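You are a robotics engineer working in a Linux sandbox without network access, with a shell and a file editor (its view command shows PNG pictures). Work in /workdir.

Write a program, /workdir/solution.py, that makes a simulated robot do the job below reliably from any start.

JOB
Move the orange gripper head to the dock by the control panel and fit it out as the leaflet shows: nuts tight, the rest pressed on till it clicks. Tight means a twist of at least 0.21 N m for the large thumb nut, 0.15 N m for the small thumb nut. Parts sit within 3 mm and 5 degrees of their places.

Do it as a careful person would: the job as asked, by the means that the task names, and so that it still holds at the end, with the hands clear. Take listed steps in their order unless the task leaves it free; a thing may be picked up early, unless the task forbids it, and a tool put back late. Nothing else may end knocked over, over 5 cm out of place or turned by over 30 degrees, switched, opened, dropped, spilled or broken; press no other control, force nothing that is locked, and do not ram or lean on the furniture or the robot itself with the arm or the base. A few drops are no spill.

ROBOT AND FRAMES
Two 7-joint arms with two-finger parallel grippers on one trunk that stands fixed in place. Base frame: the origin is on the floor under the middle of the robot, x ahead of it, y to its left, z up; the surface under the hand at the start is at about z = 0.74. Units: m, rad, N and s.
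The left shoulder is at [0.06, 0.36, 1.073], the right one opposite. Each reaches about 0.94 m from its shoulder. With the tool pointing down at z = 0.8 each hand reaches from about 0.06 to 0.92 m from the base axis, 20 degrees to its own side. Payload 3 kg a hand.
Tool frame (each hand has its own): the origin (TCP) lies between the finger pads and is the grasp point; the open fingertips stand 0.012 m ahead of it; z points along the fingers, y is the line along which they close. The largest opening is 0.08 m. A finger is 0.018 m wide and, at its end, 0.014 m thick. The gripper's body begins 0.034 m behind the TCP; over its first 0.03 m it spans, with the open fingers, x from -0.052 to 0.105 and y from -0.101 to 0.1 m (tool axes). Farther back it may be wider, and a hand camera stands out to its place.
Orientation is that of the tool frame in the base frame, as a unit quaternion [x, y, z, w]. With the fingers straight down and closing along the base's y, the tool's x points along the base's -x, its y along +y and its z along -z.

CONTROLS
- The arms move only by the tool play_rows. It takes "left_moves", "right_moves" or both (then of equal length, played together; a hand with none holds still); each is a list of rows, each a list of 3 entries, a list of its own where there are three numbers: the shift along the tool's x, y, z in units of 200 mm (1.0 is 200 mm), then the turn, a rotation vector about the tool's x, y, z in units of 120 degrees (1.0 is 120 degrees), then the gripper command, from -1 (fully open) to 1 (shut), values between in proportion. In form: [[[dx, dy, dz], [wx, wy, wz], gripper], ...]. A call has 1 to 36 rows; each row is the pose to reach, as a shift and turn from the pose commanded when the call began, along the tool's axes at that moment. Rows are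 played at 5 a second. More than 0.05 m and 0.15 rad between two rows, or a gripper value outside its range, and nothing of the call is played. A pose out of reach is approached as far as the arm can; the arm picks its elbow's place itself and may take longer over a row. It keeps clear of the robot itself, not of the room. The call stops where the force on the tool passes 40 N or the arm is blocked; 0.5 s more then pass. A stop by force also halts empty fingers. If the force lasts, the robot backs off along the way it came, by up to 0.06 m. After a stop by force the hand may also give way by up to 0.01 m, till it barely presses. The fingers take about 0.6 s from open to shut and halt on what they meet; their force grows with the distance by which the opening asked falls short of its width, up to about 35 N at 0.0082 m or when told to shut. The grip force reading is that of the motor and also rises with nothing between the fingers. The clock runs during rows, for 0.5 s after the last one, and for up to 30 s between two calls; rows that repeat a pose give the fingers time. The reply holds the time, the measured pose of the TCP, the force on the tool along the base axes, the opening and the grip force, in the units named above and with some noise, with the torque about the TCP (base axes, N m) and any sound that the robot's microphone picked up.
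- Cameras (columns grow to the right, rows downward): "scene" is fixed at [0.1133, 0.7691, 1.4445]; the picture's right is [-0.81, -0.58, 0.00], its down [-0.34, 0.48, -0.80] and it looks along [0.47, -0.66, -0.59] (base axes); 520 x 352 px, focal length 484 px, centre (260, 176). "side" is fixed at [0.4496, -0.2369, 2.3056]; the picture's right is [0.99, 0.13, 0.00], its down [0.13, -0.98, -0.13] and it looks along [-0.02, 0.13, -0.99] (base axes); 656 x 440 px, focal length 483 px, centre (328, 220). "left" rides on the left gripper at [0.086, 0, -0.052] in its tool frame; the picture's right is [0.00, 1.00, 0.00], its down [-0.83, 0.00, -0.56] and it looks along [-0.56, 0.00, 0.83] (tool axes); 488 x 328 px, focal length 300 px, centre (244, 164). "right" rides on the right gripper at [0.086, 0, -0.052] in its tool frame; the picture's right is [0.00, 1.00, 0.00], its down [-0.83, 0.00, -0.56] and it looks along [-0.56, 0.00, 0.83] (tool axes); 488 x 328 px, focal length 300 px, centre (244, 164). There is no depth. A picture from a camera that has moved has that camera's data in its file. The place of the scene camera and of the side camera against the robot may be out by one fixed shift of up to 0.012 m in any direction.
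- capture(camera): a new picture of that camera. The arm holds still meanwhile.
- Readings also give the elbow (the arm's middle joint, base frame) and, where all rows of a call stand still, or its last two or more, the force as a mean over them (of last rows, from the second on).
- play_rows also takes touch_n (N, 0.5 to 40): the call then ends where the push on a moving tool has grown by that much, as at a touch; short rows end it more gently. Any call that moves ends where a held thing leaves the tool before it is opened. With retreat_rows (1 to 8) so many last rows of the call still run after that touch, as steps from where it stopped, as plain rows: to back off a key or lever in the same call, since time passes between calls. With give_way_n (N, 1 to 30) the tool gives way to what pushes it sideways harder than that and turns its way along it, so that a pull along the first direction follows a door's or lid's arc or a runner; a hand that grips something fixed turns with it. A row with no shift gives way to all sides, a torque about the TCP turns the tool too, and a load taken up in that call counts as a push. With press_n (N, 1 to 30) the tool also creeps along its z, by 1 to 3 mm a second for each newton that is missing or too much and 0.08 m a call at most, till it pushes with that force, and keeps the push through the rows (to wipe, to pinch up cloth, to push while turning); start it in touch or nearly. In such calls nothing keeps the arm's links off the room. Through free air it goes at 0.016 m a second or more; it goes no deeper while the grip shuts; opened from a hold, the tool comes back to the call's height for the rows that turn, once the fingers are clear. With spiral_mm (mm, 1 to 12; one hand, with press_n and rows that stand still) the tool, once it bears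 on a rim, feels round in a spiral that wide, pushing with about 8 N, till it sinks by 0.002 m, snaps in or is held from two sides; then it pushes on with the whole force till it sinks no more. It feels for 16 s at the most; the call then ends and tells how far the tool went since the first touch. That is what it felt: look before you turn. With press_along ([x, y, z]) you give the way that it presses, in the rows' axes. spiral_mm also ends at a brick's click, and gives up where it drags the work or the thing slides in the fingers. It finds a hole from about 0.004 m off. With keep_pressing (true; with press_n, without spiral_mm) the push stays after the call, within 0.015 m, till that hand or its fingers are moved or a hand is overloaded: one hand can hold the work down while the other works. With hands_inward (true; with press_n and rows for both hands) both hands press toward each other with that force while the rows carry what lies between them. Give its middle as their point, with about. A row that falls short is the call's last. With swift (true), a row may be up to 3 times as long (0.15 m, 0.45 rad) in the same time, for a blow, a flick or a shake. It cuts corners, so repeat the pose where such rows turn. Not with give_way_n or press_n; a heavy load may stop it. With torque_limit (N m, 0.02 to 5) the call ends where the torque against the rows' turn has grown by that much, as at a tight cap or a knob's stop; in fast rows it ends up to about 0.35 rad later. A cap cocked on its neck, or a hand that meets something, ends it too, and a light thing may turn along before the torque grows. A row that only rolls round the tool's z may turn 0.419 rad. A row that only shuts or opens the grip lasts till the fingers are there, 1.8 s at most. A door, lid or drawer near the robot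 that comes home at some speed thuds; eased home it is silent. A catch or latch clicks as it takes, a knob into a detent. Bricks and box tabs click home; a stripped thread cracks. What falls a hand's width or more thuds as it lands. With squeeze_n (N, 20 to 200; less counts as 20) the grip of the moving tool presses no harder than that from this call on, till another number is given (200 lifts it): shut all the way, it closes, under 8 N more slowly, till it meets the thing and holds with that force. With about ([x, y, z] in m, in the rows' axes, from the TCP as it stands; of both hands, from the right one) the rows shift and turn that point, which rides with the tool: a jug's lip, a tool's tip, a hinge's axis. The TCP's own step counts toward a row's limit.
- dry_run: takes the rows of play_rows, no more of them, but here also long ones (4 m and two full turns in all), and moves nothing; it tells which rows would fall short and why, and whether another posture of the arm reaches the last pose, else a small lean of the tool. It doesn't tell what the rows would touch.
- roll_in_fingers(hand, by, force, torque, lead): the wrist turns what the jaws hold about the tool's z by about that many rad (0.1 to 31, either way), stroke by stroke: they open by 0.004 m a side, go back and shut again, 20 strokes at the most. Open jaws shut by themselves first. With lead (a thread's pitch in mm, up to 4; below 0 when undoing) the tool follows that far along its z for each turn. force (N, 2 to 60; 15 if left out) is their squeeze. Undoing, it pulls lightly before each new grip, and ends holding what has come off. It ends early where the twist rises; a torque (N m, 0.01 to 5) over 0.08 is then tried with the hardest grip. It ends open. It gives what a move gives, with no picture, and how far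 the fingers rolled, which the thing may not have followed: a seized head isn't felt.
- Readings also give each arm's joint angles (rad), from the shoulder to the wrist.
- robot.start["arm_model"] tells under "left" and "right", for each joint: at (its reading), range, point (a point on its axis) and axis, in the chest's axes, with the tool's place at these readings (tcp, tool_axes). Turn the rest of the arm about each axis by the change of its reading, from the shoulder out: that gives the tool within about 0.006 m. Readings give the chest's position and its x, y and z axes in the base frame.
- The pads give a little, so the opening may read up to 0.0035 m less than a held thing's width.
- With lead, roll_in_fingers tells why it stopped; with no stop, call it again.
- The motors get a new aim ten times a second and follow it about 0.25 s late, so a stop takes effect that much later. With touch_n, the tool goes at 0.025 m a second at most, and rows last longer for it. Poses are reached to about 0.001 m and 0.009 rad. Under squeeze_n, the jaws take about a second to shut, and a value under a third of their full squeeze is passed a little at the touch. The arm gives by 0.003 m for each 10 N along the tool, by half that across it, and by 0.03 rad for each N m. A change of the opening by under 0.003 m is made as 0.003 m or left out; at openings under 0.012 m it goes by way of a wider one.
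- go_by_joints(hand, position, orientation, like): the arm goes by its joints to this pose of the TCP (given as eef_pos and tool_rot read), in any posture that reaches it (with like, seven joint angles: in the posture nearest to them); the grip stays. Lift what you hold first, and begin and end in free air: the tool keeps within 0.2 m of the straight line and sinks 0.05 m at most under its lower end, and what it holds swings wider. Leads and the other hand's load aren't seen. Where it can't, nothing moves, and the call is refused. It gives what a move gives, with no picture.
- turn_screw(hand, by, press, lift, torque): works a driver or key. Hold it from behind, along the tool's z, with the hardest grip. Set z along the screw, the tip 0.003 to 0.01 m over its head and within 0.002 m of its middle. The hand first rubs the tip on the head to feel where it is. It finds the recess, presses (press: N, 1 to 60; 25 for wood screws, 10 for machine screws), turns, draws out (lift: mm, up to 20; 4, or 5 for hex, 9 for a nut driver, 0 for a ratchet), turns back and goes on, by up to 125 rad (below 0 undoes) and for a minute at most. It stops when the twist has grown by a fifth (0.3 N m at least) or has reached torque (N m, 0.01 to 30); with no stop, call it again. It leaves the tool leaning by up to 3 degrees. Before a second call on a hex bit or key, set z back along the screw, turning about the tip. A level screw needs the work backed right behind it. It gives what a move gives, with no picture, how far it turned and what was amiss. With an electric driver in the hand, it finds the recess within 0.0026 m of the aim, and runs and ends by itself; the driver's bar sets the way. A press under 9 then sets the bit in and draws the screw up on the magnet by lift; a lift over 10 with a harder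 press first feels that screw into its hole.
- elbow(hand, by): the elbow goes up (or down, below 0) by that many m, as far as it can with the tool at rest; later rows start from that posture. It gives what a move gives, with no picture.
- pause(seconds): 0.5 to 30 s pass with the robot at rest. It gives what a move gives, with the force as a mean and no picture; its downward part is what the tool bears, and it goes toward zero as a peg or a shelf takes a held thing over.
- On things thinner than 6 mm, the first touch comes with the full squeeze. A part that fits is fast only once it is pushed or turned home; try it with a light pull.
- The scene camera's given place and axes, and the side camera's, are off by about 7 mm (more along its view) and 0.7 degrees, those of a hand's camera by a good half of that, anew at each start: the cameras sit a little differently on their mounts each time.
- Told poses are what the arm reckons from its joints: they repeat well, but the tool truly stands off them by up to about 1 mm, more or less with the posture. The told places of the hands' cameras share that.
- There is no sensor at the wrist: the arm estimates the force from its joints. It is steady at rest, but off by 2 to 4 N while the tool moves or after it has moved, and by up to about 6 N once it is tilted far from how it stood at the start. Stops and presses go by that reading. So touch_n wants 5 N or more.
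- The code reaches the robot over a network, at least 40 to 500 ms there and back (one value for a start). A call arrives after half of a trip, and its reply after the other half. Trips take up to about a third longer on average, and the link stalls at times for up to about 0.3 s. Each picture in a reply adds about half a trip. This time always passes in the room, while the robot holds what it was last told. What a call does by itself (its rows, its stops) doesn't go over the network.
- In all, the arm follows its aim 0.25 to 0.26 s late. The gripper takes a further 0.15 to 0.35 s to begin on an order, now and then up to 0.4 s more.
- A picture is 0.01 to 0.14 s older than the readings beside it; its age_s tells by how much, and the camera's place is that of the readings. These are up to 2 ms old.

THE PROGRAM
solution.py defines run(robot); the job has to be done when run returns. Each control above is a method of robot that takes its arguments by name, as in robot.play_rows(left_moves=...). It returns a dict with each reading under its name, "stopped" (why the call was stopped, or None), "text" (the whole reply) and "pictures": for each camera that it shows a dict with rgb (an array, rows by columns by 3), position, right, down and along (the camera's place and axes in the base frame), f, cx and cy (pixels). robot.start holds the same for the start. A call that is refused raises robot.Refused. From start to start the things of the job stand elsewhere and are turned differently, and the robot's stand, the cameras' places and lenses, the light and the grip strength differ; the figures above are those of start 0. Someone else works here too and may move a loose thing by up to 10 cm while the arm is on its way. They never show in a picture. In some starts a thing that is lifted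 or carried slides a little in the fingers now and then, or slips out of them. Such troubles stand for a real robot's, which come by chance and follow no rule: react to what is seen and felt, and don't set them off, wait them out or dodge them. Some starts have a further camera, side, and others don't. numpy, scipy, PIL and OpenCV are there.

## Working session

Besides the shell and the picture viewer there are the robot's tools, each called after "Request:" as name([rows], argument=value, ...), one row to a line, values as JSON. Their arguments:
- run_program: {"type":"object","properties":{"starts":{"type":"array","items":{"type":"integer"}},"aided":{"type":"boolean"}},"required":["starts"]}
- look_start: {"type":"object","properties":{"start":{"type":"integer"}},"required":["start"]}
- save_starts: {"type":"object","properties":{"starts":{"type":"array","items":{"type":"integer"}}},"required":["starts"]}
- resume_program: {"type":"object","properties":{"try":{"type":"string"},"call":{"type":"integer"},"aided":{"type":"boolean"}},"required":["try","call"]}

Start 0 reads:
t: 0.0
left_eef_pos: [0.5954, -0.0242, 1.0887]
left_tool_rot: [0.0, 1.0, 0.0, 0.0]
left_contact_force: [0.0, 0.0, 0.0]
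left_torque: [0.0, 0.0, 0.0]
left_opening: 0.08
left_grasp_force: 0.1
left_joint angles: [0.517, 0.335, 0.124, 1.574, -0.044, 1.234, 0.648]
left_elbow: [0.2119, 0.262, 1.345]
right_eef_pos: [0.3857, -0.3621, 1.0897]
right_tool_rot: [0.0, 1.0, 0.0, 0.0]
right_contact_force: [0.0, 0.0, 0.0]
right_torque: [0.0, 0.0, 0.0]
right_opening: 0.08
right_grasp_force: 0.0
right_joint angles: [0.002, -0.731, -0.007, 2.683, -0.005, 1.189, -0.002]
right_elbow: [-0.0891, -0.361, 1.363]
chest position: [0.0001, 0.0001, 1.073]
chest axes: [[1.0, 0.0004, 0.0], [-0.0004, 1.0, 0.0], [0.0, 0.0, 1.0]]
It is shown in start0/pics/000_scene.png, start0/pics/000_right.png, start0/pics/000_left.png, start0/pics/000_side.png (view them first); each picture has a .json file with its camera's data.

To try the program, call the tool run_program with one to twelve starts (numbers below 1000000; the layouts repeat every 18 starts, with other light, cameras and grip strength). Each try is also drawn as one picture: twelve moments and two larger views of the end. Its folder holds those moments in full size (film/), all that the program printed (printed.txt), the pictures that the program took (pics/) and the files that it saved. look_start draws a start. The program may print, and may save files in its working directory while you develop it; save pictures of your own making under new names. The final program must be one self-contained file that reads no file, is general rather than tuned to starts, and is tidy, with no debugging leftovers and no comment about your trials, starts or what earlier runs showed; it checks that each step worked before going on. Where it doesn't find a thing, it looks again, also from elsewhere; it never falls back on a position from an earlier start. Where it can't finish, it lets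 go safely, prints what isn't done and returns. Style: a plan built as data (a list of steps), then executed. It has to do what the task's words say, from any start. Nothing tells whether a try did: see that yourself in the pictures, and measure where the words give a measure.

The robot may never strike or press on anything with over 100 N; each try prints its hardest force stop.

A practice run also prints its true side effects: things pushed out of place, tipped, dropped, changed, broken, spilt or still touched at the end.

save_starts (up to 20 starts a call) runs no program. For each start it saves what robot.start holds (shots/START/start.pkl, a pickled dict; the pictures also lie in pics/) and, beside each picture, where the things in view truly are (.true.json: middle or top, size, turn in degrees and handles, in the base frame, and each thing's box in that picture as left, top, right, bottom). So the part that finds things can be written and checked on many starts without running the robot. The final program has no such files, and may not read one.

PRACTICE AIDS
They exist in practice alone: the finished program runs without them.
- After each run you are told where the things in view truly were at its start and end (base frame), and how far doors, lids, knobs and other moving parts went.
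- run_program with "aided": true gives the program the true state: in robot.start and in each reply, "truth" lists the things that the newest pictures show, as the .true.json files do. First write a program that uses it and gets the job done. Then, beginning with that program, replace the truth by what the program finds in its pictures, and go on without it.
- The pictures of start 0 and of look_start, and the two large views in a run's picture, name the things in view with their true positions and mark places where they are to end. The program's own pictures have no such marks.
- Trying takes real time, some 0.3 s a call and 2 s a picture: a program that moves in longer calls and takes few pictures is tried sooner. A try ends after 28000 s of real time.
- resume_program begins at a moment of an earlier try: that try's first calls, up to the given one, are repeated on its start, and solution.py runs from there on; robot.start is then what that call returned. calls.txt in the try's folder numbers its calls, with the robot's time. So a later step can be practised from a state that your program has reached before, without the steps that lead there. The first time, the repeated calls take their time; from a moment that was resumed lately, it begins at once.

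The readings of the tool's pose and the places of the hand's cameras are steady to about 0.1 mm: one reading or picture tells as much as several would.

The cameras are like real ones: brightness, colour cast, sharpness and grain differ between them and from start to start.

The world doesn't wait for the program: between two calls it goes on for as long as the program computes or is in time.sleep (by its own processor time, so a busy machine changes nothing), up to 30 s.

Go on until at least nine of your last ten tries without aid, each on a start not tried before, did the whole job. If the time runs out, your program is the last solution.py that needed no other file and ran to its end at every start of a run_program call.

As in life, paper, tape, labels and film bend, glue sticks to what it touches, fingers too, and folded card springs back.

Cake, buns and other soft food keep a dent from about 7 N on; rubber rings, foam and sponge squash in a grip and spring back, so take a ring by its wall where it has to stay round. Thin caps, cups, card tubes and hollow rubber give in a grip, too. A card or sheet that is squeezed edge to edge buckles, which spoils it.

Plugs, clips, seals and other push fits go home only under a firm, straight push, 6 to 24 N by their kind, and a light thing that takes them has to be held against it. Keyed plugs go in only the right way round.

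```bash
cd /workdir; ls -laR . | head -60; cat start0/pics/*.json; nproc; free -g; python3 -V
```

```text
.:
total 16
drwxr-xr-x  4 agent agent 4096 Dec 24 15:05 .
drwxr-xr-x 22 root  root  4096 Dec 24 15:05 ..
drwxr-xr-x  2 agent agent 4096 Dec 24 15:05 pics
drwxr-xr-x  3 agent agent 4096 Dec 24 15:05 start0

./pics:
total 8
drwxr-xr-x 2 agent agent 4096 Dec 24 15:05 .
drwxr-xr-x 4 agent agent 4096 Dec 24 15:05 ..

./start0:
total 12
drwxr-xr-x 3 agent agent 4096 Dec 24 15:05 .
drwxr-xr-x 4 agent agent 4096 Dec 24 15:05 ..
drwxr-xr-x 2 agent agent 4096 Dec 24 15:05 pics

./start0/pics:
total 1132
drwxr-xr-x 2 agent agent   4096 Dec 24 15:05 .
drwxr-xr-x 3 agent agent   4096 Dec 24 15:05 ..
-rw-r--r-- 1 agent agent    195 Jan  1  1970 000_left.json
-rw-r--r-- 1 agent agent 237061 Jan  1  1970 000_left.png
-rw-r--r-- 1 agent agent    195 Jan  1  1970 000_right.json
-rw-r--r-- 1 agent agent 213046 Jan  1  1970 000_right.png
-rw-r--r-- 1 agent agent    199 Jan  1  1970 000_scene.json
-rw-r--r-- 1 agent agent 315445 Jan  1  1970 000_scene.png
-rw-r--r-- 1 agent agent    196 Jan  1  1970 000_side.json
-rw-r--r-- 1 agent agent 356494 Jan  1  1970 000_side.png
{"position": [0.5089, -0.024, 1.1412], "right": [-0.0009, 1.0, -0.0005], "down": [0.8265, 0.001, 0.5629], "along": [0.5629, 0.0001, -0.8265], "f": 299.7, "cx": 244.0, "cy": 164.0, "age_s": 0.098}{"position": [0.2998, -0.3634, 1.1423], "right": [-0.0017, 1.0, -0.0003], "down": [0.8272, 0.0016, 0.562], "along": [0.562, 0.0007, -0.8272], "f": 299.7, "cx": 244.0, "cy": 164.0, "age_s": 0.105}{"position": [0.1133, 0.7691, 1.4445], "right": [-0.8142, -0.5806, 0.0], "down": [-0.3447, 0.4833, -0.8047], "along": [0.4673, -0.6552, -0.5937], "f": 483.6, "cx": 260.0, "cy": 176.0, "age_s": 0.108}{"position": [0.4496, -0.2369, 2.3056],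 "right": [0.9911, 0.1332, 0.0], "down": [0.132, -0.9822, -0.1339], "along": [-0.0178, 0.1327, -0.991], "f": 482.6, "cx": 328.0, "cy": 220.0, "age_s": 0.111}2
               total        used        free      shared  buff/cache   available
Mem:               3           0           3           0           0           3
Swap:              0           0           0
Python 3.13.15
```

View /workdir/start0/pics/000_scene.png

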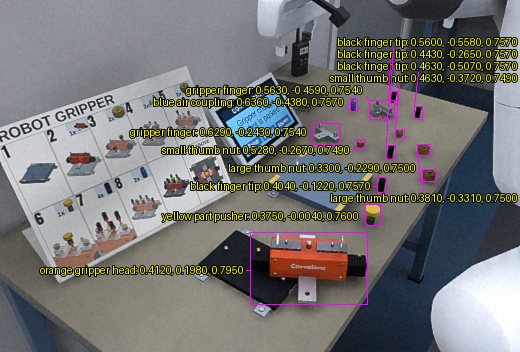

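View /workdir/start0/pics/000_right.png

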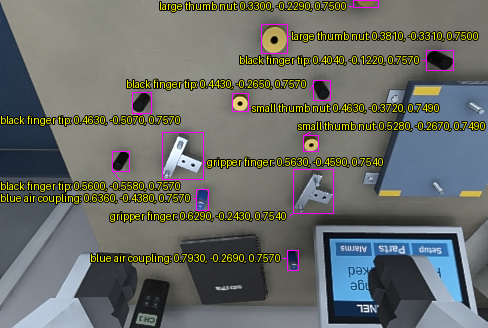

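View /workdir/start0/pics/000_left.png

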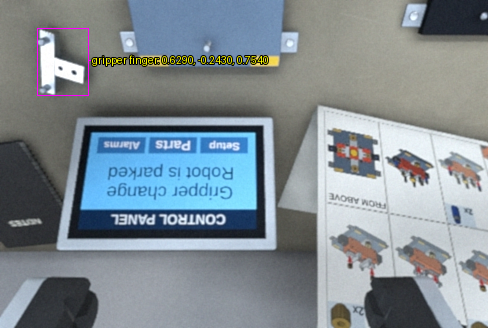

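View /workdir/start0/pics/000_side.png

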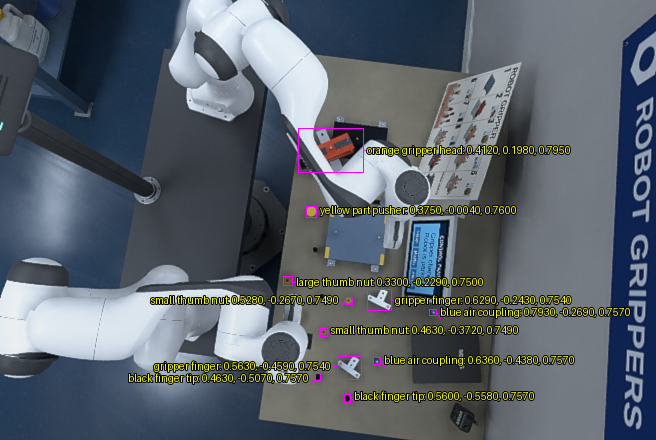

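Request:
save_starts(starts=[0,1,2,3,4,5,6,7,8,9,10,11,12,13,14,15,16,17])

```text
shots/0: start.pkl, pics/000_scene.true.json, pics/000_right.true.json, pics/000_left.true.json, pics/000_side.true.json
shots/1: start.pkl, pics/000_scene.true.json, pics/000_right.true.json, pics/000_left.true.json, pics/000_side.true.json
shots/2: start.pkl, pics/000_scene.true.json, pics/000_right.true.json, pics/000_left.true.json, pics/000_side.true.json
shots/3: start.pkl, pics/000_scene.true.json, pics/000_right.true.json, pics/000_left.true.json, pics/000_side.true.json
shots/4: start.pkl, pics/000_scene.true.json, pics/000_right.true.json, pics/000_left.true.json, pics/000_side.true.json
shots/5: start.pkl, pics/000_scene.true.json, pics/000_right.true.json, pics/000_left.true.json, pics/000_side.true.json
shots/6: start.pkl, pics/000_scene.true.json, pics/000_right.true.json, pics/000_left.true.json, pics/000_side.true.json
shots/7: start.pkl, pics/000_scene.true.json, pics/000_right.true.json, pics/000_left.true.json, pics/000_side.true.json
shots/8: start.pkl, pics/000_scene.true.json, pics/000_right.true.json, pics/000_left.true.json, pics/000_side.true.json
shots/9: start.pkl, pics/000_scene.true.json, pics/000_right.true.json, pics/000_left.true.json, pics/000_side.true.json
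shots/10: start.pkl, pics/000_scene.true.json, pics/000_right.true.json, pics/000_left.true.json, pics/000_side.true.json
shots/11: start.pkl, pics/000_scene.true.json, pics/000_right.true.json, pics/000_left.true.json, pics/000_side.true.json
shots/12: start.pkl, pics/000_scene.true.json, pics/000_right.true.json, pics/000_left.true.json, pics/000_side.true.json
shots/13: start.pkl, pics/000_scene.true.json, pics/000_right.true.json, pics/000_left.true.json, pics/000_side.true.json
shots/14: start.pkl, pics/000_scene.true.json, pics/000_right.true.json, pics/000_left.true.json, pics/000_side.true.json
shots/15: start.pkl, pics/000_scene.true.json, pics/000_right.true.json, pics/000_left.true.json, pics/000_side.true.json
shots/16: start.pkl, pics/000_scene.true.json, pics/000_right.true.json, pics/000_left.true.json, pics/000_side.true.json
shots/17: start.pkl, pics/000_scene.true.json, pics/000_right.true.json, pics/000_left.true.json, pics/000_side.true.json
```

Request:
look_start(start=1)

```text
t: 0.0
left_eef_pos: [0.643, 0.2719, 0.9986]
left_tool_rot: [-0.002, 1.0, 0.0, 0.0]
left_contact_force: [0.0, 0.0, 0.0]
left_torque: [0.0, 0.0, 0.0]
left_opening: 0.0799
left_grasp_force: 0.0
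left_joint angles: [0.098, 0.201, 0.056, 2.004, -0.014, 0.937, 0.162]
left_elbow: [0.2019, 0.342, 1.366]
right_eef_pos: [0.5404, -0.3407, 1.0412]
right_tool_rot: [0.0, 1.0, 0.001, -0.001]
right_contact_force: [0.0, 0.0, 0.0]
right_torque: [0.0, 0.0, 0.0]
right_opening: 0.0799
right_grasp_force: 0.1
right_joint angles: [0.035, -0.164, 0.005, 2.337, 0.002, 0.97, 0.038]
right_elbow: [0.0899, -0.3589, 1.398]
chest position: [-0.0001, -0.0001, 1.073]
chest axes: [[1.0, 0.0004, 0.0], [-0.0004, 1.0, 0.0], [0.0, 0.0, 1.0]]
pictures: runs/002_start1/pics/000_scene.png, runs/002_start1/pics/000_right.png, runs/002_start1/pics/000_left.png, runs/002_start1/pics/000_side.png
```

```bash
cd /workdir; cat shots/0/pics/000_scene.true.json; echo; cat shots/0/pics/000_right.true.json; echo; python3 -c "
import pickle
d=pickle.load(open('shots/0/start.pkl','rb'))
for k,v in d.items():
    if k!='pictures': print(k,v)
print({k:(v['rgb'].shape if k=='rgb' else v) for k,v in d['pictures']['left'].items() if k!='rgb'})
"; pip list 2>/dev/null; which gcc g++ cc
```

```text
{"time_s": 0.0, "things": [{"name": "orange gripper head", "centre": [0.412, 0.198, 0.795], "size": [0.216, 0.168, 0.087], "yaw": 31.0, "tilt": 0, "foot_top_z": [0.752, 0.839], "box": [250, 232, 367, 304]}, {"name": "gripper finger", "centre": [0.629, -0.243, 0.754], "size": [0.05, 0.078, 0.028], "yaw": 71.0, "tilt": 0, "foot_top_z": [0.74, 0.768], "box": [313, 123, 339, 144]}, {"name": "gripper finger", "centre": [0.563, -0.459, 0.754], "size": [0.05, 0.078, 0.028], "yaw": 64.0, "tilt": 0, "foot_top_z": [0.74, 0.768], "box": [369, 100, 394, 119]}, {"name": "large thumb nut", "centre": [0.33, -0.229, 0.75], "size": [0.03, 0.03, 0.02], "yaw": 118.0, "tilt": 0, "foot_top_z": [0.74, 0.76], "box": [422, 169, 436, 181]}, {"name":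 "large thumb nut", "centre": [0.381, -0.331, 0.75], "size": [0.03, 0.03, 0.02], "yaw": 168.0, "tilt": 0, "foot_top_z": [0.74, 0.76], "box": [417, 144, 430, 155]}, {"name": "small thumb nut", "centre": [0.528, -0.267, 0.749], "size": [0.021, 0.021, 0.018], "yaw": 7.0, "tilt": 0, "foot_top_z": [0.74, 0.758], "box": [356, 139, 365, 148]}, {"name": "small thumb nut", "centre": [0.463, -0.372, 0.749], "size": [0.021, 0.021, 0.018], "yaw": 95.0, "tilt": 0, "foot_top_z": [0.74, 0.758], "box": [395, 129, 404, 138]}, {"name": "yellow part pusher", "centre": [0.375, -0.004, 0.76], "size": [0.032, 0.032, 0.04], "yaw": 165.0, "tilt": 0, "foot_top_z": [0.74, 0.78], "box": [365, 204, 380, 225]}, {"name": "black finger tip", "centre": [0.463, -0.507, 0.757], "size": [0.016, 0.016, 0.034], "yaw": -161.0, "tilt": 0, "foot_top_z": [0.74, 0.774], "box": [414, 106, 422, 119]}, {"name": "black finger tip", "centre": [0.443, -0.265, 0.757], "size": [0.016, 0.016, 0.034], "yaw": 82.0, "tilt": 0, "foot_top_z": [0.74, 0.774], "box": [386, 145, 395, 159]}, {"name": "black finger tip", "centre": [0.404, -0.122, 0.757], "size": [0.016, 0.016, 0.034], "yaw": 124.0, "tilt": 0, "foot_top_z": [0.74, 0.774], "box": [377, 177, 386, 192]}, {"name": "black finger tip", "centre": [0.56, -0.558, 0.757], "size": [0.016, 0.016, 0.034], "yaw": -89.0, "tilt": 0, "foot_top_z": [0.74, 0.774], "box": [390, 91, 397, 103]}, {"name": "blue air coupling", "centre": [0.636, -0.438, 0.757], "size": [0.018, 0.018, 0.034], "yaw": 41.0, "tilt": 0, "foot_top_z": [0.74, 0.774], "box": [350, 98, 357, 111]}, {"name": "blue air coupling", "centre": [0.793, -0.269, 0.757], "size": [0.018, 0.018, 0.034], "yaw": 155.0, "tilt": 0, "foot_top_z": [0.74, 0.774]}]}
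{"time_s": 0.0, "things": [{"name": "orange gripper head", "centre": [0.412, 0.198, 0.795], "size": [0.216, 0.168, 0.087], "yaw": 31.0, "tilt": 0, "foot_top_z": [0.752, 0.839]}, {"name": "gripper finger", "centre": [0.629, -0.243, 0.754], "size": [0.05, 0.078, 0.028], "yaw": 71.0, "tilt": 0, "foot_top_z": [0.74, 0.768], "box": [293, 169, 333, 213]}, {"name": "gripper finger", "centre": [0.563, -0.459, 0.754], "size": [0.05, 0.078, 0.028], "yaw": 64.0, "tilt": 0, "foot_top_z": [0.74, 0.768], "box": [162, 132, 203, 179]}, {"name": "large thumb nut", "centre": [0.33, -0.229, 0.75], "size": [0.03, 0.03, 0.02], "yaw": 118.0, "tilt": 0, "foot_top_z": [0.74, 0.76], "box": [353, 0, 378, 7]}, {"name": "large thumb nut", "centre": [0.381, -0.331, 0.75], "size": [0.03, 0.03, 0.02], "yaw": 168.0, "tilt": 0, "foot_top_z": [0.74, 0.76], "box": [261, 24, 287, 53]}, {"name": "small thumb nut", "centre": [0.528, -0.267, 0.749], "size": [0.021, 0.021, 0.018], "yaw": 7.0, "tilt": 0, "foot_top_z": [0.74, 0.758], "box": [303, 135, 318, 151]}, {"name": "small thumb nut", "centre": [0.463, -0.372, 0.749], "size": [0.021, 0.021, 0.018], "yaw": 95.0, "tilt": 0, "foot_top_z": [0.74, 0.758], "box": [232, 93, 248, 111]}, {"name": "yellow part pusher", "centre": [0.375, -0.004, 0.76], "size": [0.032, 0.032, 0.04], "yaw": 165.0, "tilt": 0, "foot_top_z": [0.74, 0.78]}, {"name": "black finger tip", "centre": [0.463, -0.507, 0.757], "size": [0.016, 0.016, 0.034], "yaw": -161.0, "tilt": 0, "foot_top_z": [0.74, 0.774], "box": [132, 92, 151, 113]}, {"name": "black finger tip", "centre": [0.443, -0.265, 0.757], "size": [0.016, 0.016, 0.034], "yaw": 82.0, "tilt": 0, "foot_top_z": [0.74, 0.774], "box": [313, 80, 330, 100]}, {"name": "black finger tip", "centre": [0.404, -0.122, 0.757], "size": [0.016, 0.016,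 0.034], "yaw": 124.0, "tilt": 0, "foot_top_z": [0.74, 0.774], "box": [426, 50, 453, 70]}, {"name": "black finger tip", "centre": [0.56, -0.558, 0.757], "size": [0.016, 0.016, 0.034], "yaw": -89.0, "tilt": 0, "foot_top_z": [0.74, 0.774], "box": [112, 151, 129, 171]}, {"name": "blue air coupling", "centre": [0.636, -0.438, 0.757], "size": [0.018, 0.018, 0.034], "yaw": 41.0, "tilt": 0, "foot_top_z": [0.74, 0.774], "box": [196, 189, 208, 210]}, {"name": "blue air coupling", "centre": [0.793, -0.269, 0.757], "size": [0.018, 0.018, 0.034], "yaw": 155.0, "tilt": 0, "foot_top_z": [0.74, 0.774], "box": [287, 250, 298, 270]}]}
stopped None
text t: 0.0
left_eef_pos: [0.5954, -0.0242, 1.0887]
left_tool_rot: [0.0, 1.0, 0.0, 0.0]
left_contact_force: [0.0, 0.0, 0.0]
left_torque: [0.0, 0.0, 0.0]
left_opening: 0.08
left_grasp_force: 0.1
left_joint angles: [0.517, 0.335, 0.124, 1.574, -0.044, 1.234, 0.648]
left_elbow: [0.2119, 0.262, 1.345]
right_eef_pos: [0.3857, -0.3621, 1.0897]
right_tool_rot: [0.0, 1.0, 0.0, 0.0]
right_contact_force: [0.0, 0.0, 0.0]
right_torque: [0.0, 0.0, 0.0]
right_opening: 0.08
right_grasp_force: 0.0
right_joint angles: [0.002, -0.731, -0.007, 2.683, -0.005, 1.189, -0.002]
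right_elbow: [-0.0891, -0.361, 1.363]
chest position: [0.0001, 0.0001, 1.073]
chest axes: [[1.0, 0.0004, 0.0], [-0.0004, 1.0, 0.0], [0.0, 0.0, 1.0]]
t 0.0
left_eef_pos [0.5954, -0.0242, 1.0887]
left_tool_rot [0.0, 1.0, 0.0, 0.0]
left_contact_force [0.0, 0.0, 0.0]
left_torque [0.0, 0.0, 0.0]
left_opening 0.08
left_grasp_force 0.1
left_joint angles [0.517, 0.335, 0.124, 1.574, -0.044, 1.234, 0.648]
left_elbow [0.2119, 0.262, 1.345]
right_eef_pos [0.3857, -0.3621, 1.0897]
right_tool_rot [0.0, 1.0, 0.0, 0.0]
right_contact_force [0.0, 0.0, 0.0]
right_torque [0.0, 0.0, 0.0]
right_opening 0.08
right_grasp_force 0.0
right_joint angles [0.002, -0.731, -0.007, 2.683, -0.005, 1.189, -0.002]
right_elbow [-0.0891, -0.361, 1.363]
chest position [0.0001, 0.0001, 1.073]
chest axes [[1.0, 0.0004, 0.0], [-0.0004, 1.0, 0.0], [0.0, 0.0, 1.0]]
arm_model {'left': {'at': [0.51697, 0.33493, 0.12462, 1.57516, -0.04363, 1.2336, 0.64804], 'range': [[-2.86234, 2.86234], [-1.72788, 1.72788], [-2.86234, 2.86234], [0.10472, 3.03687], [-2.86234, 2.86234], [-0.57596, 3.12414], [-3.64774, 2.07694]], 'point': [[0.06, 0.36, 0.0], [0.06, 0.36, 0.0], [0.1503, 0.3087, 0.2984], [0.2125, 0.2615, 0.2715], [0.5251, 0.0289, 0.2225], [0.5251, 0.0289, 0.2225], [0.5953, -0.0243, 0.1155]], 'axis': [[0.0, 0.0, -1.0], [0.4942, 0.8694, 0.0], [-0.2858, 0.1625, -0.9444], [0.5924, 0.8046, -0.0409], [-0.752, 0.5704, 0.3303], [0.6044, 0.7967, 0.0003], [-0.0006, 0.0001, 1.0]], 'slides': [False, False, False, False, False, False, False], 'tcp': [0.5953, -0.0243, 0.0155], 'tool_axes': [[-1.0, 0.0009, -0.0006], [0.0009, 1.0, -0.0001], [0.0006, -0.0001, -1.0]]}, 'right': {'at': [0.00209, -0.73042, -0.00768, 2.68344, -0.00506, 1.18892, -0.00175], 'range': [[-2.86234, 2.86234], [-1.72788, 1.72788], [-2.86234, 2.86234], [0.10472, 3.03687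], [-2.86234, 2.86234], [-0.57596, 3.12414], [-3.64774, 2.07694]], 'point': [[0.06, -0.36, 0.0], [0.06, -0.36, 0.0], [-0.1508, -0.3604, 0.2354], [-0.0894, -0.3609, 0.2904], [0.2977, -0.362, 0.2238], [0.2977, -0.362, 0.2238], [0.3857, -0.3621, 0.1167]], 'axis': [[0.0, 0.0, 1.0], [-0.0021, 1.0, 0.0], [-0.6672, -0.0014, 0.7449], [0.0036, 1.0, 0.0051], [0.9279, -0.0014, -0.3729], [0.0017, 1.0, 0.0005], [-0.0003, 0.0005, -1.0]], 'slides': [False, False, False, False, False, False, False], 'tcp': [0.3856, -0.3621, 0.0167], 'tool_axes': [[-1.0, 0.0, 0.0003], [0.0, 1.0, 0.0005], [-0.0003, 0.0005, -1.0]]}}
{'position': array([ 0.5089, -0.024 ,  1.1412]), 'right': array([-9.e-04,  1.e+00, -5.e-04]), 'down': array([0.8265, 0.001 , 0.5629]), 'along': array([ 5.629e-01,  1.000e-04, -8.265e-01]), 'f': 299.7, 'cx': 244.0, 'cy': 164.0, 'age_s': 0.098}which: no gcc in (/usr/local/sbin:/usr/local/bin:/usr/sbin:/usr/bin:/sbin:/bin)
which: no g++ in (/usr/local/sbin:/usr/local/bin:/usr/sbin:/usr/bin:/sbin:/bin)
which: no cc in (/usr/local/sbin:/usr/local/bin:/usr/sbin:/usr/bin:/sbin:/bin)
```

```bash
cd /workdir; mkdir -p tmp; python3 -c "
from PIL import Image
ims=[Image.open(f'shots/{i}/pics/000_scene.png') for i in range(18)]
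print([i.size for i in ims])
for k in range(2):
  W=Image.new('RGB',(520*3,352*3))
  for i in range(9): W.paste(ims[k*9+i],(520*(i%3),352*(i//3)))
  W.save(f'tmp/scenes{k}.png')
"
```

```text
[(520, 352), (520, 352), (520, 352), (520, 352), (520, 352), (520, 352), (520, 352), (520, 352), (520, 352), (520, 352), (520, 352), (520, 352), (520, 352), (520, 352), (520, 352), (520, 352), (520, 352), (520, 352)]
```

View /workdir/tmp/scenes0.png

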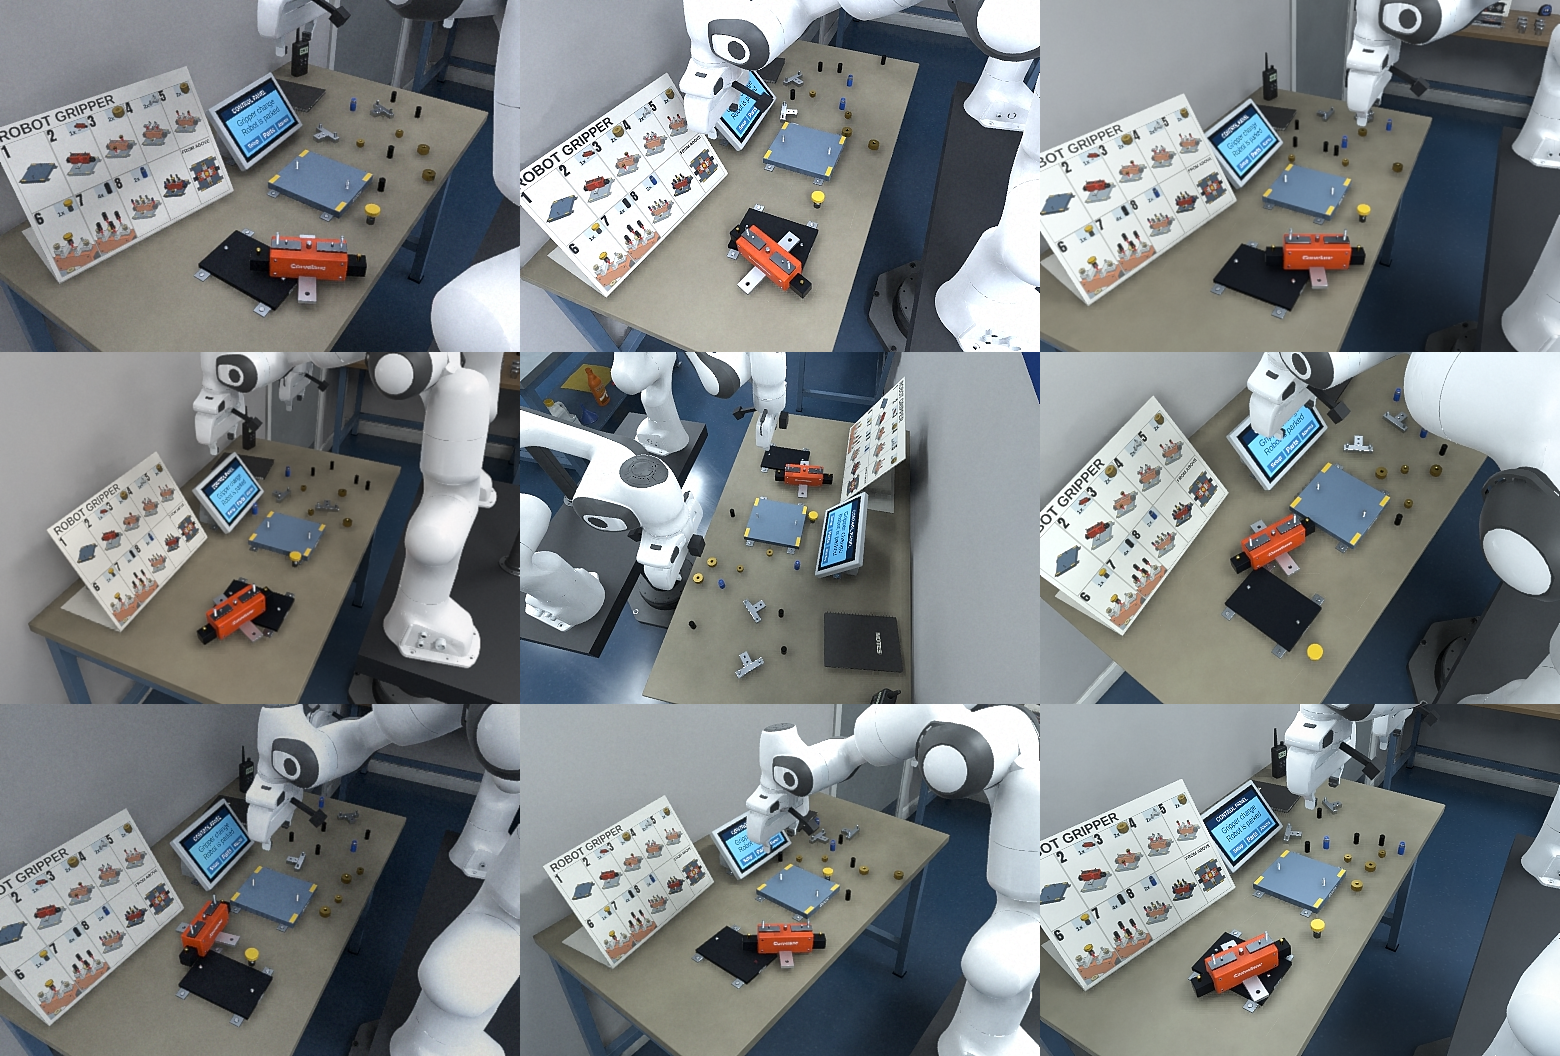

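View /workdir/tmp/scenes1.png

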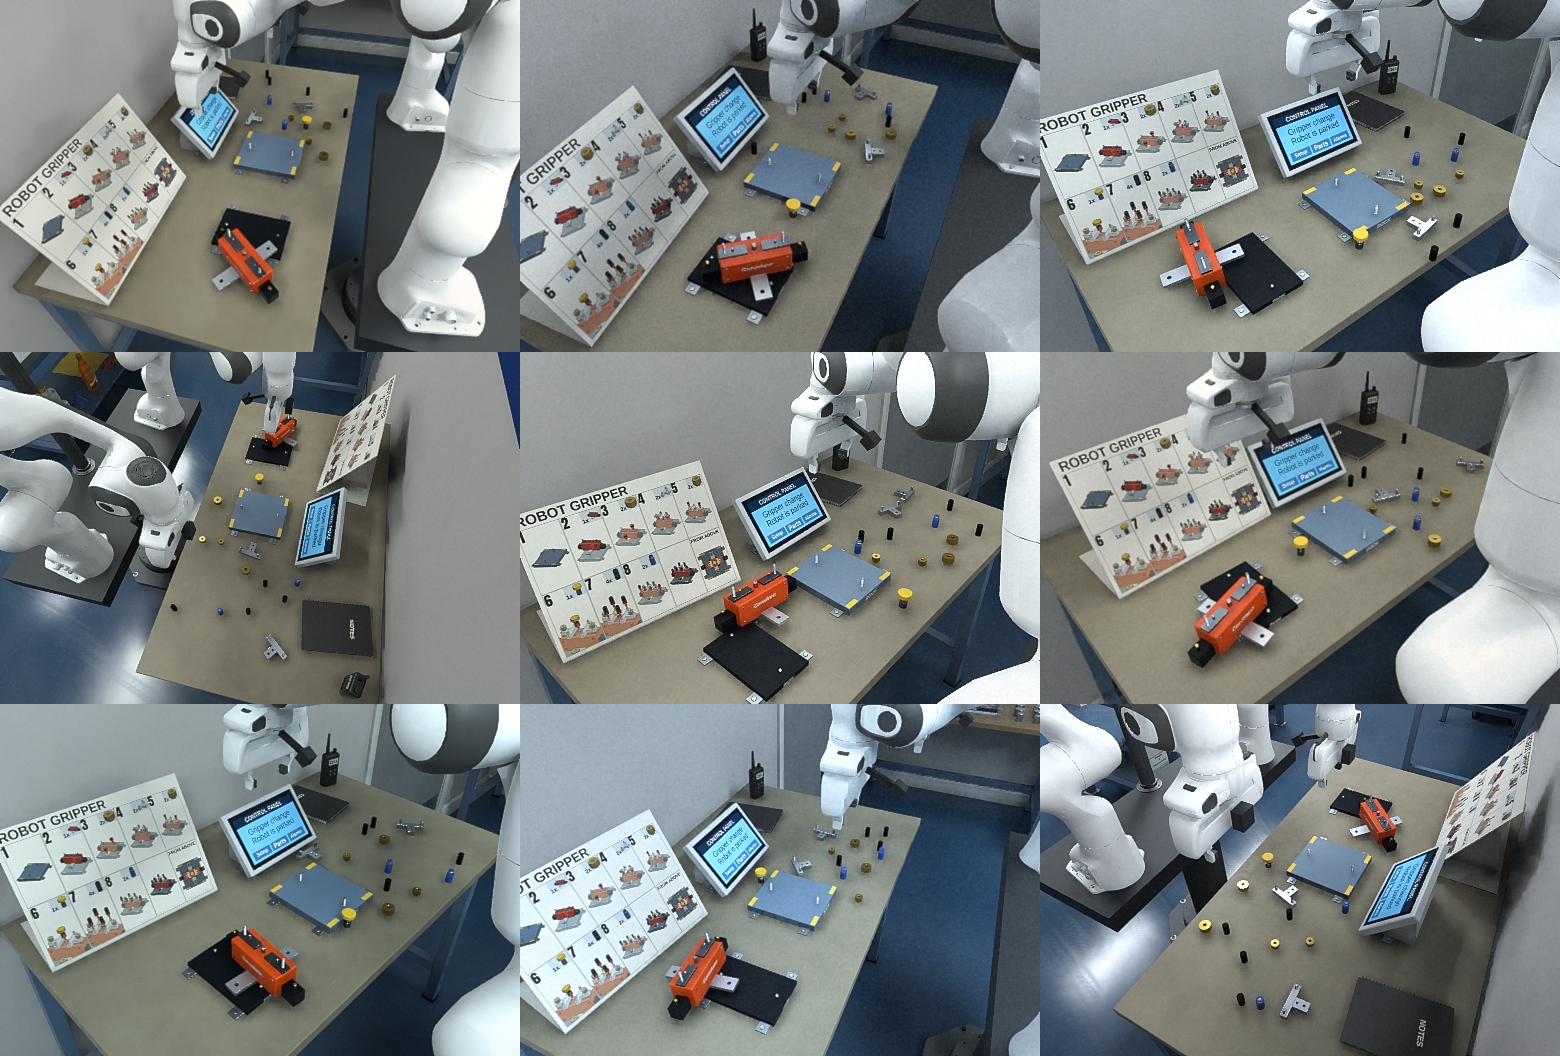

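```bash
cd /workdir; python3 -c "
import json,pickle
for i in range(18):
    t=json.load(open(f'shots/{i}/pics/000_scene.true.json'))
    d=pickle.load(open(f'shots/{i}/start.pkl','rb'))
    print(i, d['left_eef_pos'], d['right_eef_pos'], list(d['pictures']), d['chest position'], [round(d['pictures'][c]['f']) for c in d['pictures']])
    print('    ', '; '.join(f\"{x['name'].split()[-2][:3]}{x['name'].split()[0][:2]} {x['centre'][0]:.3f},{x['centre'][1]:.3f}\"+(f\" z{x['foot_top_z'][0]} y{x['yaw']} t{x['tilt']}\" if 'gripper' in x['name'] else '') for x in t['things']))
    ks=set(k for x in t['things'] for k in x)|set(t)
print(ks)
"
```

```text
0 [0.5954, -0.0242, 1.0887] [0.3857, -0.3621, 1.0897] ['scene', 'right', 'left', 'side'] [0.0001, 0.0001, 1.073] [484, 300, 300, 483]
     grior 0.412,0.198 z0.752 y31.0 t0; grigr 0.629,-0.243 z0.74 y71.0 t0; grigr 0.563,-0.459 z0.74 y64.0 t0; thula 0.330,-0.229; thula 0.381,-0.331; thusm 0.528,-0.267; thusm 0.463,-0.372; parye 0.375,-0.004; finbl 0.463,-0.507; finbl 0.443,-0.265; finbl 0.404,-0.122; finbl 0.560,-0.558; airbl 0.636,-0.438; airbl 0.793,-0.269
1 [0.643, 0.2719, 0.9986] [0.5404, -0.3407, 1.0412] ['scene', 'right', 'left', 'side'] [-0.0001, -0.0001, 1.073] [410, 300, 300, 579]Traceback (most recent call last):
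  File "<string>", line 7, in <module>
    print('    ', '; '.join(f"{x['name'].split()[-2][:3]}{x['name'].split()[0][:2]} {x['centre'][0]:.3f},{x['centre'][1]:.3f}"+(f" z{x['foot_top_z'][0]} y{x['yaw']} t{x['tilt']}" if 'gripper' in x['name'] else '') for x in t['things']))
                  ~~~~~~~~~^^^^^^^^^^^^^^^^^^^^^^^^^^^^^^^^^^^^^^^^^^^^^^^^^^^^^^^^^^^^^^^^^^^^^^^^^^^^^^^^^^^^^^^^^^^^^^^^^^^^^^^^^^^^^^^^^^^^^^^^^^^^^^^^^^^^^^^^^^^^^^^^^^^^^^^^^^^^^^^^^^^^^^^^^^^^^^^^^^^^^^^^^^^^^^^^^^^^^^^^^^^^^^^^
  File "<string>", line 7, in <genexpr>
    print('    ', '; '.join(f"{x['name'].split()[-2][:3]}{x['name'].split()[0][:2]} {x['centre'][0]:.3f},{x['centre'][1]:.3f}"+(f" z{x['foot_top_z'][0]} y{x['yaw']} t{x['tilt']}" if 'gripper' in x['name'] else '') for x in t['things']))
                               ~~~~~~~~~~~~~~~~~^^^^
IndexError: list index out of range
```

View /workdir/runs/002_start1/pics/000_left.png

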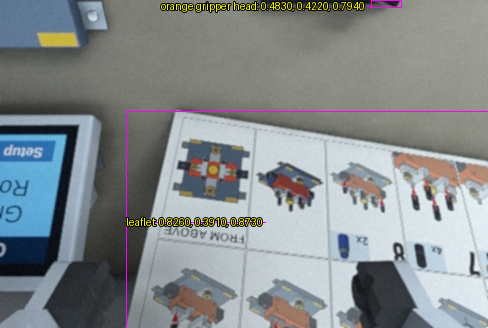

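```bash
cd /workdir; cat > tmp/tab.py <<'E'
import json,pickle,glob
ks=set()
for i in range(18):
    d=pickle.load(open(f'shots/{i}/start.pkl','rb'))
    things={}
    for f in glob.glob(f'shots/{i}/pics/*.true.json'):
        for x in json.load(open(f))['things']:
            things[(x['name'],tuple(x['centre']))]=x
    print(i, d['left_eef_pos'], d['right_eef_pos'], list(d['pictures']), [round(d['pictures'][c]['f']) for c in d['pictures']])
    def s(x):
        n=''.join(w[0] for w in x['name'].split())
        r=f"{n} {x['centre'][0]:.3f},{x['centre'][1]:.3f}"
        if 'gripper' in x['name'] or n not in('ltn','stn','ypp','bft','bac'): r+=f" z{x['foot_top_z'][0]} y{x['yaw']} t{x['tilt']}"
        return r
    print('    ', '; '.join(s(x) for x in things.values()))
    ks|=set(x['name'] for x in things.values())
print(ks)
E
python3 tmp/tab.py
```

```text
0 [0.5954, -0.0242, 1.0887] [0.3857, -0.3621, 1.0897] ['scene', 'right', 'left', 'side'] [484, 300, 300, 483]
     ogh 0.412,0.198 z0.752 y31.0 t0; gf 0.629,-0.243 z0.74 y71.0 t0; gf 0.563,-0.459 z0.74 y64.0 t0; ltn 0.330,-0.229; ltn 0.381,-0.331; stn 0.528,-0.267; stn 0.463,-0.372; ypp 0.375,-0.004; bft 0.463,-0.507; bft 0.443,-0.265; bft 0.404,-0.122; bft 0.560,-0.558; bac 0.636,-0.438; bac 0.793,-0.269
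1 [0.643, 0.2719, 0.9986] [0.5404, -0.3407, 1.0412] ['scene', 'right', 'left', 'side'] [410, 300, 300, 579]
     ogh 0.483,0.422 z0.736 y-20.0 t8; gf 0.633,-0.101 z0.74 y-163.0 t0; gf 0.673,-0.272 z0.74 y154.0 t0; ltn 0.442,-0.075; ltn 0.356,-0.049; stn 0.460,-0.156; stn 0.597,-0.221; ypp 0.438,0.215; bft 0.424,-0.505; bft 0.653,-0.186; bft 0.621,-0.377; bft 0.555,-0.395; bac 0.490,-0.196; bac 0.502,-0.329; l 0.826,0.391 z0.74 y-100.0 t0; n 0.850,-0.300 z0.74 y-82.0 t0
2 [0.4741, 0.1966, 1.0469] [0.6136, -0.2862, 1.0758] ['scene', 'right', 'left', 'side'] [425, 300, 300, 419]
     ogh 0.515,0.368 z0.733 y29.0 t7; gf 0.757,-0.306 z0.74 y-2.0 t0; gf 0.610,-0.345 z0.74 y143.0 t0; ltn 0.436,-0.068; ltn 0.590,-0.228; stn 0.737,0.014; stn 0.583,-0.031; ypp 0.463,0.187; bft 0.764,-0.070; bft 0.628,-0.075; bft 0.806,-0.177; bft 0.665,-0.083; bac 0.521,-0.304; bac 0.621,-0.132
3 [0.635, 0.2422, 1.0773] [0.593, -0.1764, 1.0445] ['scene', 'right', 'left', 'side'] [484, 300, 300, 486]
     ogh 0.466,0.522 z0.737 y63.0 t6; gf 0.594,-0.067 z0.74 y-9.0 t0; gf 0.422,-0.070 z0.74 y-73.0 t0; ltn 0.331,0.004; ltn 0.397,-0.163; stn 0.457,-0.005; stn 0.531,-0.137; ypp 0.412,0.256; bft 0.375,-0.265; bft 0.327,-0.240; bft 0.487,-0.328; bft 0.537,-0.253; bac 0.621,-0.211; bac 0.628,0.063; n 0.800,-0.200 z0.74 y-82.0 t0; l 0.801,0.457 z0.74 y-91.0 t0
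4 [0.5318, 0.1767, 1.0125] [0.4393, -0.2843, 1.0349] ['scene', 'right', 'left', 'side'] [331, 300, 300, 546]
     ogh 0.638,0.252 z0.74 y7.0 t6; gf 0.588,-0.271 z0.74 y46.0 t0; gf 0.600,-0.424 z0.74 y132.0 t0; ltn 0.412,-0.156; ltn 0.388,-0.219; stn 0.584,-0.083; stn 0.505,-0.159; ypp 0.701,0.078; bft 0.422,-0.362; bft 0.663,-0.275; bft 0.692,-0.375; bft 0.420,0.043; bac 0.465,-0.223; bac 0.680,-0.111; l 0.882,0.383 z0.74 y-90.0 t0
5 [0.6566, 0.1718, 1.0754] [0.5231, -0.2702, 0.9916] ['scene', 'right', 'left', 'side'] [467, 300, 300, 604]
     ogh 0.638,0.281 z0.735 y-110.0 t6; gf 0.648,-0.101 z0.74 y-58.0 t0; gf 0.605,-0.244 z0.74 y-100.0 t0; ltn 0.546,-0.051; ltn 0.436,-0.142; stn 0.442,-0.010; stn 0.503,-0.098; ypp 0.413,0.435; bft 0.452,-0.212; bft 0.543,-0.312; bft 0.438,0.048; bft 0.448,-0.423; bac 0.654,-0.316; bac 0.524,-0.238; l 0.893,0.448 z0.74 y-82.0 t0; n 0.900,-0.250 z0.74 y-82.0 t0
6 [0.497, 0.1617, 1.0117] [0.5853, -0.3144, 1.0293] ['scene', 'right', 'left', 'side'] [420, 300, 300, 559]
     ogh 0.617,0.302 z0.735 y96.0 t6; gf 0.544,-0.078 z0.74 y8.0 t0; gf 0.474,-0.393 z0.74 y133.0 t0; ltn 0.381,0.089; ltn 0.376,-0.069; stn 0.367,0.023; stn 0.352,-0.124; ypp 0.475,0.323; bft 0.532,-0.288; bft 0.501,-0.156; bft 0.387,-0.312; bft 0.603,-0.181; bac 0.406,-0.226; bac 0.598,-0.433; n 0.850,-0.250 z0.74 y-82.0 t0; tr 0.900,-0.410 z0.74 y-105.0 t0
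7 [0.6438, 0.2713, 1.0076] [0.5217, -0.2546, 1.0819] ['scene', 'right', 'left', 'side'] [484, 300, 300, 589]
     ogh 0.566,0.351 z0.735 y-136.0 t6; gf 0.791,-0.146 z0.74 y177.0 t0; gf 0.739,-0.243 z0.74 y4.0 t0; ltn 0.573,-0.066; ltn 0.474,-0.110; stn 0.776,0.005; stn 0.710,-0.047; ypp 0.643,0.037; bft 0.621,-0.077; bft 0.729,-0.173; bft 0.543,0.077; bft 0.828,0.040; bac 0.856,-0.212; bac 0.727,-0.120; l 0.983,0.483 z0.74 y-82.0 t0
8 [0.5204, 0.1518, 1.0957] [0.5272, -0.2465, 1.0558] ['scene', 'right', 'left', 'side'] [429, 300, 300, 439]
     ogh 0.587,0.362 z0.752 y61.0 t0; gf 0.722,-0.352 z0.74 y-124.0 t0; gf 0.753,-0.135 z0.74 y-157.0 t0; ltn 0.489,-0.008; ltn 0.489,-0.100; stn 0.559,-0.106; stn 0.483,-0.174; ypp 0.503,0.188; bft 0.736,-0.273; bft 0.574,-0.200; bft 0.681,-0.091; bft 0.505,-0.229; bac 0.441,-0.218; bac 0.641,-0.135
9 [0.6001, 0.1572, 1.0331] [0.5517, -0.3135, 1.0239] ['scene', 'right', 'left', 'side'] [371, 300, 300, 561]
     ogh 0.437,0.403 z0.734 y143.0 t6; gf 0.577,-0.179 z0.74 y177.0 t0; gf 0.431,-0.295 z0.74 y103.0 t0; ltn 0.316,-0.042; ltn 0.329,-0.205; stn 0.374,-0.101; stn 0.457,-0.217; ypp 0.399,-0.187; bft 0.615,-0.488; bft 0.592,-0.437; bft 0.276,-0.292; bft 0.430,-0.401; bac 0.558,-0.300; bac 0.469,-0.164; l 0.793,0.362 z0.74 y-90.0 t0; n 0.800,-0.350 z0.74 y-82.0 t0
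10 [0.4816, 0.0611, 1.0375] [0.5475, -0.4036, 0.9965] ['scene', 'right', 'left', 'side'] [450, 300, 300, 545]
     ogh 0.482,0.273 z0.752 y41.0 t0; gf 0.377,-0.187 z0.74 y-158.0 t0; gf 0.497,-0.439 z0.74 y69.0 t0; ltn 0.459,-0.226; ltn 0.360,-0.277; stn 0.516,-0.231; stn 0.510,-0.296; ypp 0.477,0.105; bft 0.665,-0.052; bft 0.647,-0.332; bft 0.382,-0.326; bft 0.638,-0.390; bac 0.399,-0.386; bac 0.587,-0.369; n 0.850,-0.350 z0.74 y-82.0 t0; tr 0.900,-0.510 z0.74 y-105.0 t0
11 [0.5891, 0.1695, 1.0802] [0.5513, -0.2882, 1.0891] ['scene', 'right', 'left', 'side'] [484, 300, 300, 604]
     ogh 0.615,0.481 z0.738 y-13.0 t7; gf 0.602,-0.057 z0.74 y-56.0 t0; gf 0.433,0.033 z0.74 y9.0 t0; ltn 0.495,-0.032; ltn 0.481,-0.099; stn 0.530,-0.080; stn 0.495,-0.199; ypp 0.470,0.180; bft 0.351,0.083; bft 0.714,-0.244; bft 0.384,-0.040; bft 0.595,-0.339; bac 0.605,-0.158; bac 0.554,-0.255
12 [0.5854, 0.1407, 1.0149] [0.4221, -0.3344, 0.9917] ['scene', 'right', 'left', 'side'] [317, 300, 300, 604]
     ogh 0.574,0.343 z0.737 y-115.0 t5; gf 0.586,-0.207 z0.74 y80.0 t0; gf 0.724,-0.514 z0.74 y-129.0 t0; ltn 0.414,-0.041; ltn 0.586,-0.287; stn 0.475,-0.204; stn 0.409,-0.210; ypp 0.545,0.085; bft 0.659,-0.319; bft 0.627,-0.419; bft 0.730,-0.355; bft 0.399,-0.461; bac 0.760,-0.292; bac 0.542,-0.439; l 0.888,0.286 z0.74 y-97.0 t0
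13 [0.6009, 0.0236, 1.0644] [0.3758, -0.3525, 1.0586] ['scene', 'right', 'left', 'side'] [484, 300, 300, 506]
     ogh 0.649,0.198 z0.739 y-94.0 t7; gf 0.685,-0.481 z0.74 y8.0 t0; gf 0.648,-0.367 z0.74 y161.0 t0; ltn 0.418,-0.255; ltn 0.450,-0.341; stn 0.554,-0.134; stn 0.460,-0.200; ypp 0.415,-0.034; bft 0.635,-0.184; bft 0.537,-0.503; bft 0.585,-0.248; bft 0.415,-0.429; bac 0.611,-0.136; bac 0.524,-0.389
14 [0.594, 0.2937, 1.0466] [0.6071, -0.3257, 1.0771] ['scene', 'right', 'left', 'side'] [474, 300, 300, 523]
     ogh 0.505,0.419 z0.738 y104.0 t6; gf 0.612,-0.147 z0.74 y-21.0 t0; gf 0.538,-0.449 z0.74 y125.0 t0; ltn 0.399,-0.079; ltn 0.502,-0.274; stn 0.582,-0.072; stn 0.494,-0.218; ypp 0.584,0.175; bft 0.709,-0.122; bft 0.716,-0.183; bft 0.605,-0.298; bft 0.772,-0.435; bac 0.466,-0.101; bac 0.546,-0.200; l 0.831,0.347 z0.74 y-87.0 t0; n 0.900,-0.300 z0.74 y-82.0 t0
15 [0.6542, 0.1574, 1.0852] [0.5344, -0.3713, 1.007] ['scene', 'right', 'left', 'side'] [484, 300, 300, 502]
     ogh 0.511,0.315 z0.752 y-6.0 t0; gf 0.588,-0.392 z0.74 y124.0 t0; gf 0.707,-0.081 z0.74 y177.0 t0; ltn 0.433,-0.029; ltn 0.607,-0.280; stn 0.633,-0.137; stn 0.421,-0.138; ypp 0.476,0.073; bft 0.679,-0.332; bft 0.408,-0.338; bft 0.484,-0.103; bft 0.676,-0.283; bac 0.390,-0.246; bac 0.523,-0.171; l 0.897,0.400 z0.74 y-95.0 t0
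16 [0.5413, 0.2106, 1.0855] [0.4713, -0.2033, 1.0993] ['scene', 'right', 'left', 'side'] [430, 300, 300, 496]
     ogh 0.757,0.476 z0.739 y-85.0 t7; gf 0.716,-0.011 z0.74 y-140.0 t0; gf 0.721,-0.197 z0.74 y86.0 t0; ltn 0.540,-0.075; ltn 0.610,-0.188; stn 0.520,0.065; stn 0.663,-0.118; ypp 0.798,0.101; bft 0.590,-0.263; bft 0.532,-0.198; bft 0.536,-0.291; bft 0.623,-0.071; bac 0.591,-0.016; bac 0.517,-0.158
17 [0.5318, 0.0139, 0.9969] [0.5111, -0.3833, 1.0781] ['scene', 'right', 'left', 'side'] [380, 300, 300, 524]
     ogh 0.635,0.159 z0.735 y-43.0 t6; gf 0.698,-0.464 z0.74 y4.0 t0; gf 0.528,-0.205 z0.74 y74.0 t0; ltn 0.408,-0.244; ltn 0.401,-0.400; stn 0.649,-0.315; stn 0.579,-0.361; ypp 0.422,-0.137; bft 0.567,-0.270; bft 0.535,-0.427; bft 0.588,-0.516; bft 0.452,-0.382; bac 0.683,-0.181; bac 0.628,-0.503
{'notebook', 'orange gripper head', 'blue air coupling', 'two-way radio', 'large thumb nut', 'black finger tip', 'gripper finger', 'leaflet', 'small thumb nut', 'yellow part pusher'}
```

```bash
cd /workdir; mkdir -p dev; cat > dev/base.py <<'E'
import numpy as np, pickle, math
from scipy.spatial.transform import Rotation as Rot

def down(yaw=0.0):
    return Rot.from_euler('z', yaw).as_matrix() @ np.diag([-1., 1, -1])

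CAM_R = np.array([[0,1,0],[-0.8269,0,-0.5623],[-0.5623,0,0.8269]]).T
CAM_P = np.array([0.086,0,-0.052])

class Arm:
    def __init__(s, robot, name):
        s.robot, s.name = robot, name
        s.grip = -1.0
        s.read(robot.start)
        s.p, s.R = s.mp.copy(), s.mR.copy()
    def read(s, r):
        s.r = r
        s.mp = np.array(r[s.name+'_eef_pos']); s.mR = Rot.from_quat(r[s.name+'_tool_rot']).as_matrix()
        s.f = np.array(r[s.name+'_contact_force']); s.open = r[s.name+'_opening']
    def move(s, p=None, R=None, grip=None, step=0.045, hold=0, **kw):
        p = s.p if p is None else np.array(p, float); R = s.R if R is None else R
        if grip is not None: s.grip = grip
        d = s.R.T @ (p - s.p); w = Rot.from_matrix(s.R.T @ R).as_rotvec()
        n = max(1, math.ceil(np.linalg.norm(d)/step), math.ceil(np.linalg.norm(w)/0.14))
        fr = [ (i+1)/n for i in range(n)] + [1.0]*hold
        rows = [[list(map(float,d*t/0.2)), list(map(float,w*t/math.radians(120))), float(s.grip)] for t in fr]
        r = s.robot.play_rows(**{s.name+'_moves': rows}, **kw)
        s.read(r)
        if r['stopped']:
            print('stopped', r['stopped']); s.p, s.R = s.mp.copy(), s.mR.copy()
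        else: s.p, s.R = p, R
        return r
    def joints(s, p, R, **kw):
        r = s.robot.go_by_joints(hand=s.name, position=list(map(float,p)), orientation=list(map(float,Rot.from_matrix(R).as_quat())), **kw)
        s.read(r); s.p, s.R = np.array(p,float), R
        return r
    def cam_pose(s, target, dist, R):
        return np.array(target) - R @ CAM_R[:,2]*dist - R @ CAM_P
    def snap(s, tag):
        r = s.robot.capture(camera=s.name)
        pickle.dump(r, open(tag+'.pkl','wb'))
        return r['pictures'][s.name]
E
cat > dev/e1.py <<'E'
def run(robot):
    L = Arm(robot,'left')
    r = L.move([0.5,0.35,1.1], down(0))
    print(r['text']); print(r.keys(), r['pictures'].keys())
    R = Rot.from_euler('y', -0.35).as_matrix() @ down(0)
    c = np.array([0.801,0.457,0.873])
    L.move(L.cam_pose(c,0.42,R), R); L.snap('a0')
    up = np.array([0.5,0,0.866])
    k=1
    for v in (0.06,-0.06):
        for dy in (0.16,0.08,0,-0.08,-0.16):
            t = c+up*v+[0,dy,0]
            r=L.move(L.cam_pose(t,0.17,R), R); print(t, L.mp, L.p, r['t']); L.snap(f'a{k}'); k+=1
    L.move([0.5,0.35,1.1], down(0))
E
cat dev/base.py dev/e1.py > solution.py
```

```text
(no output)
```

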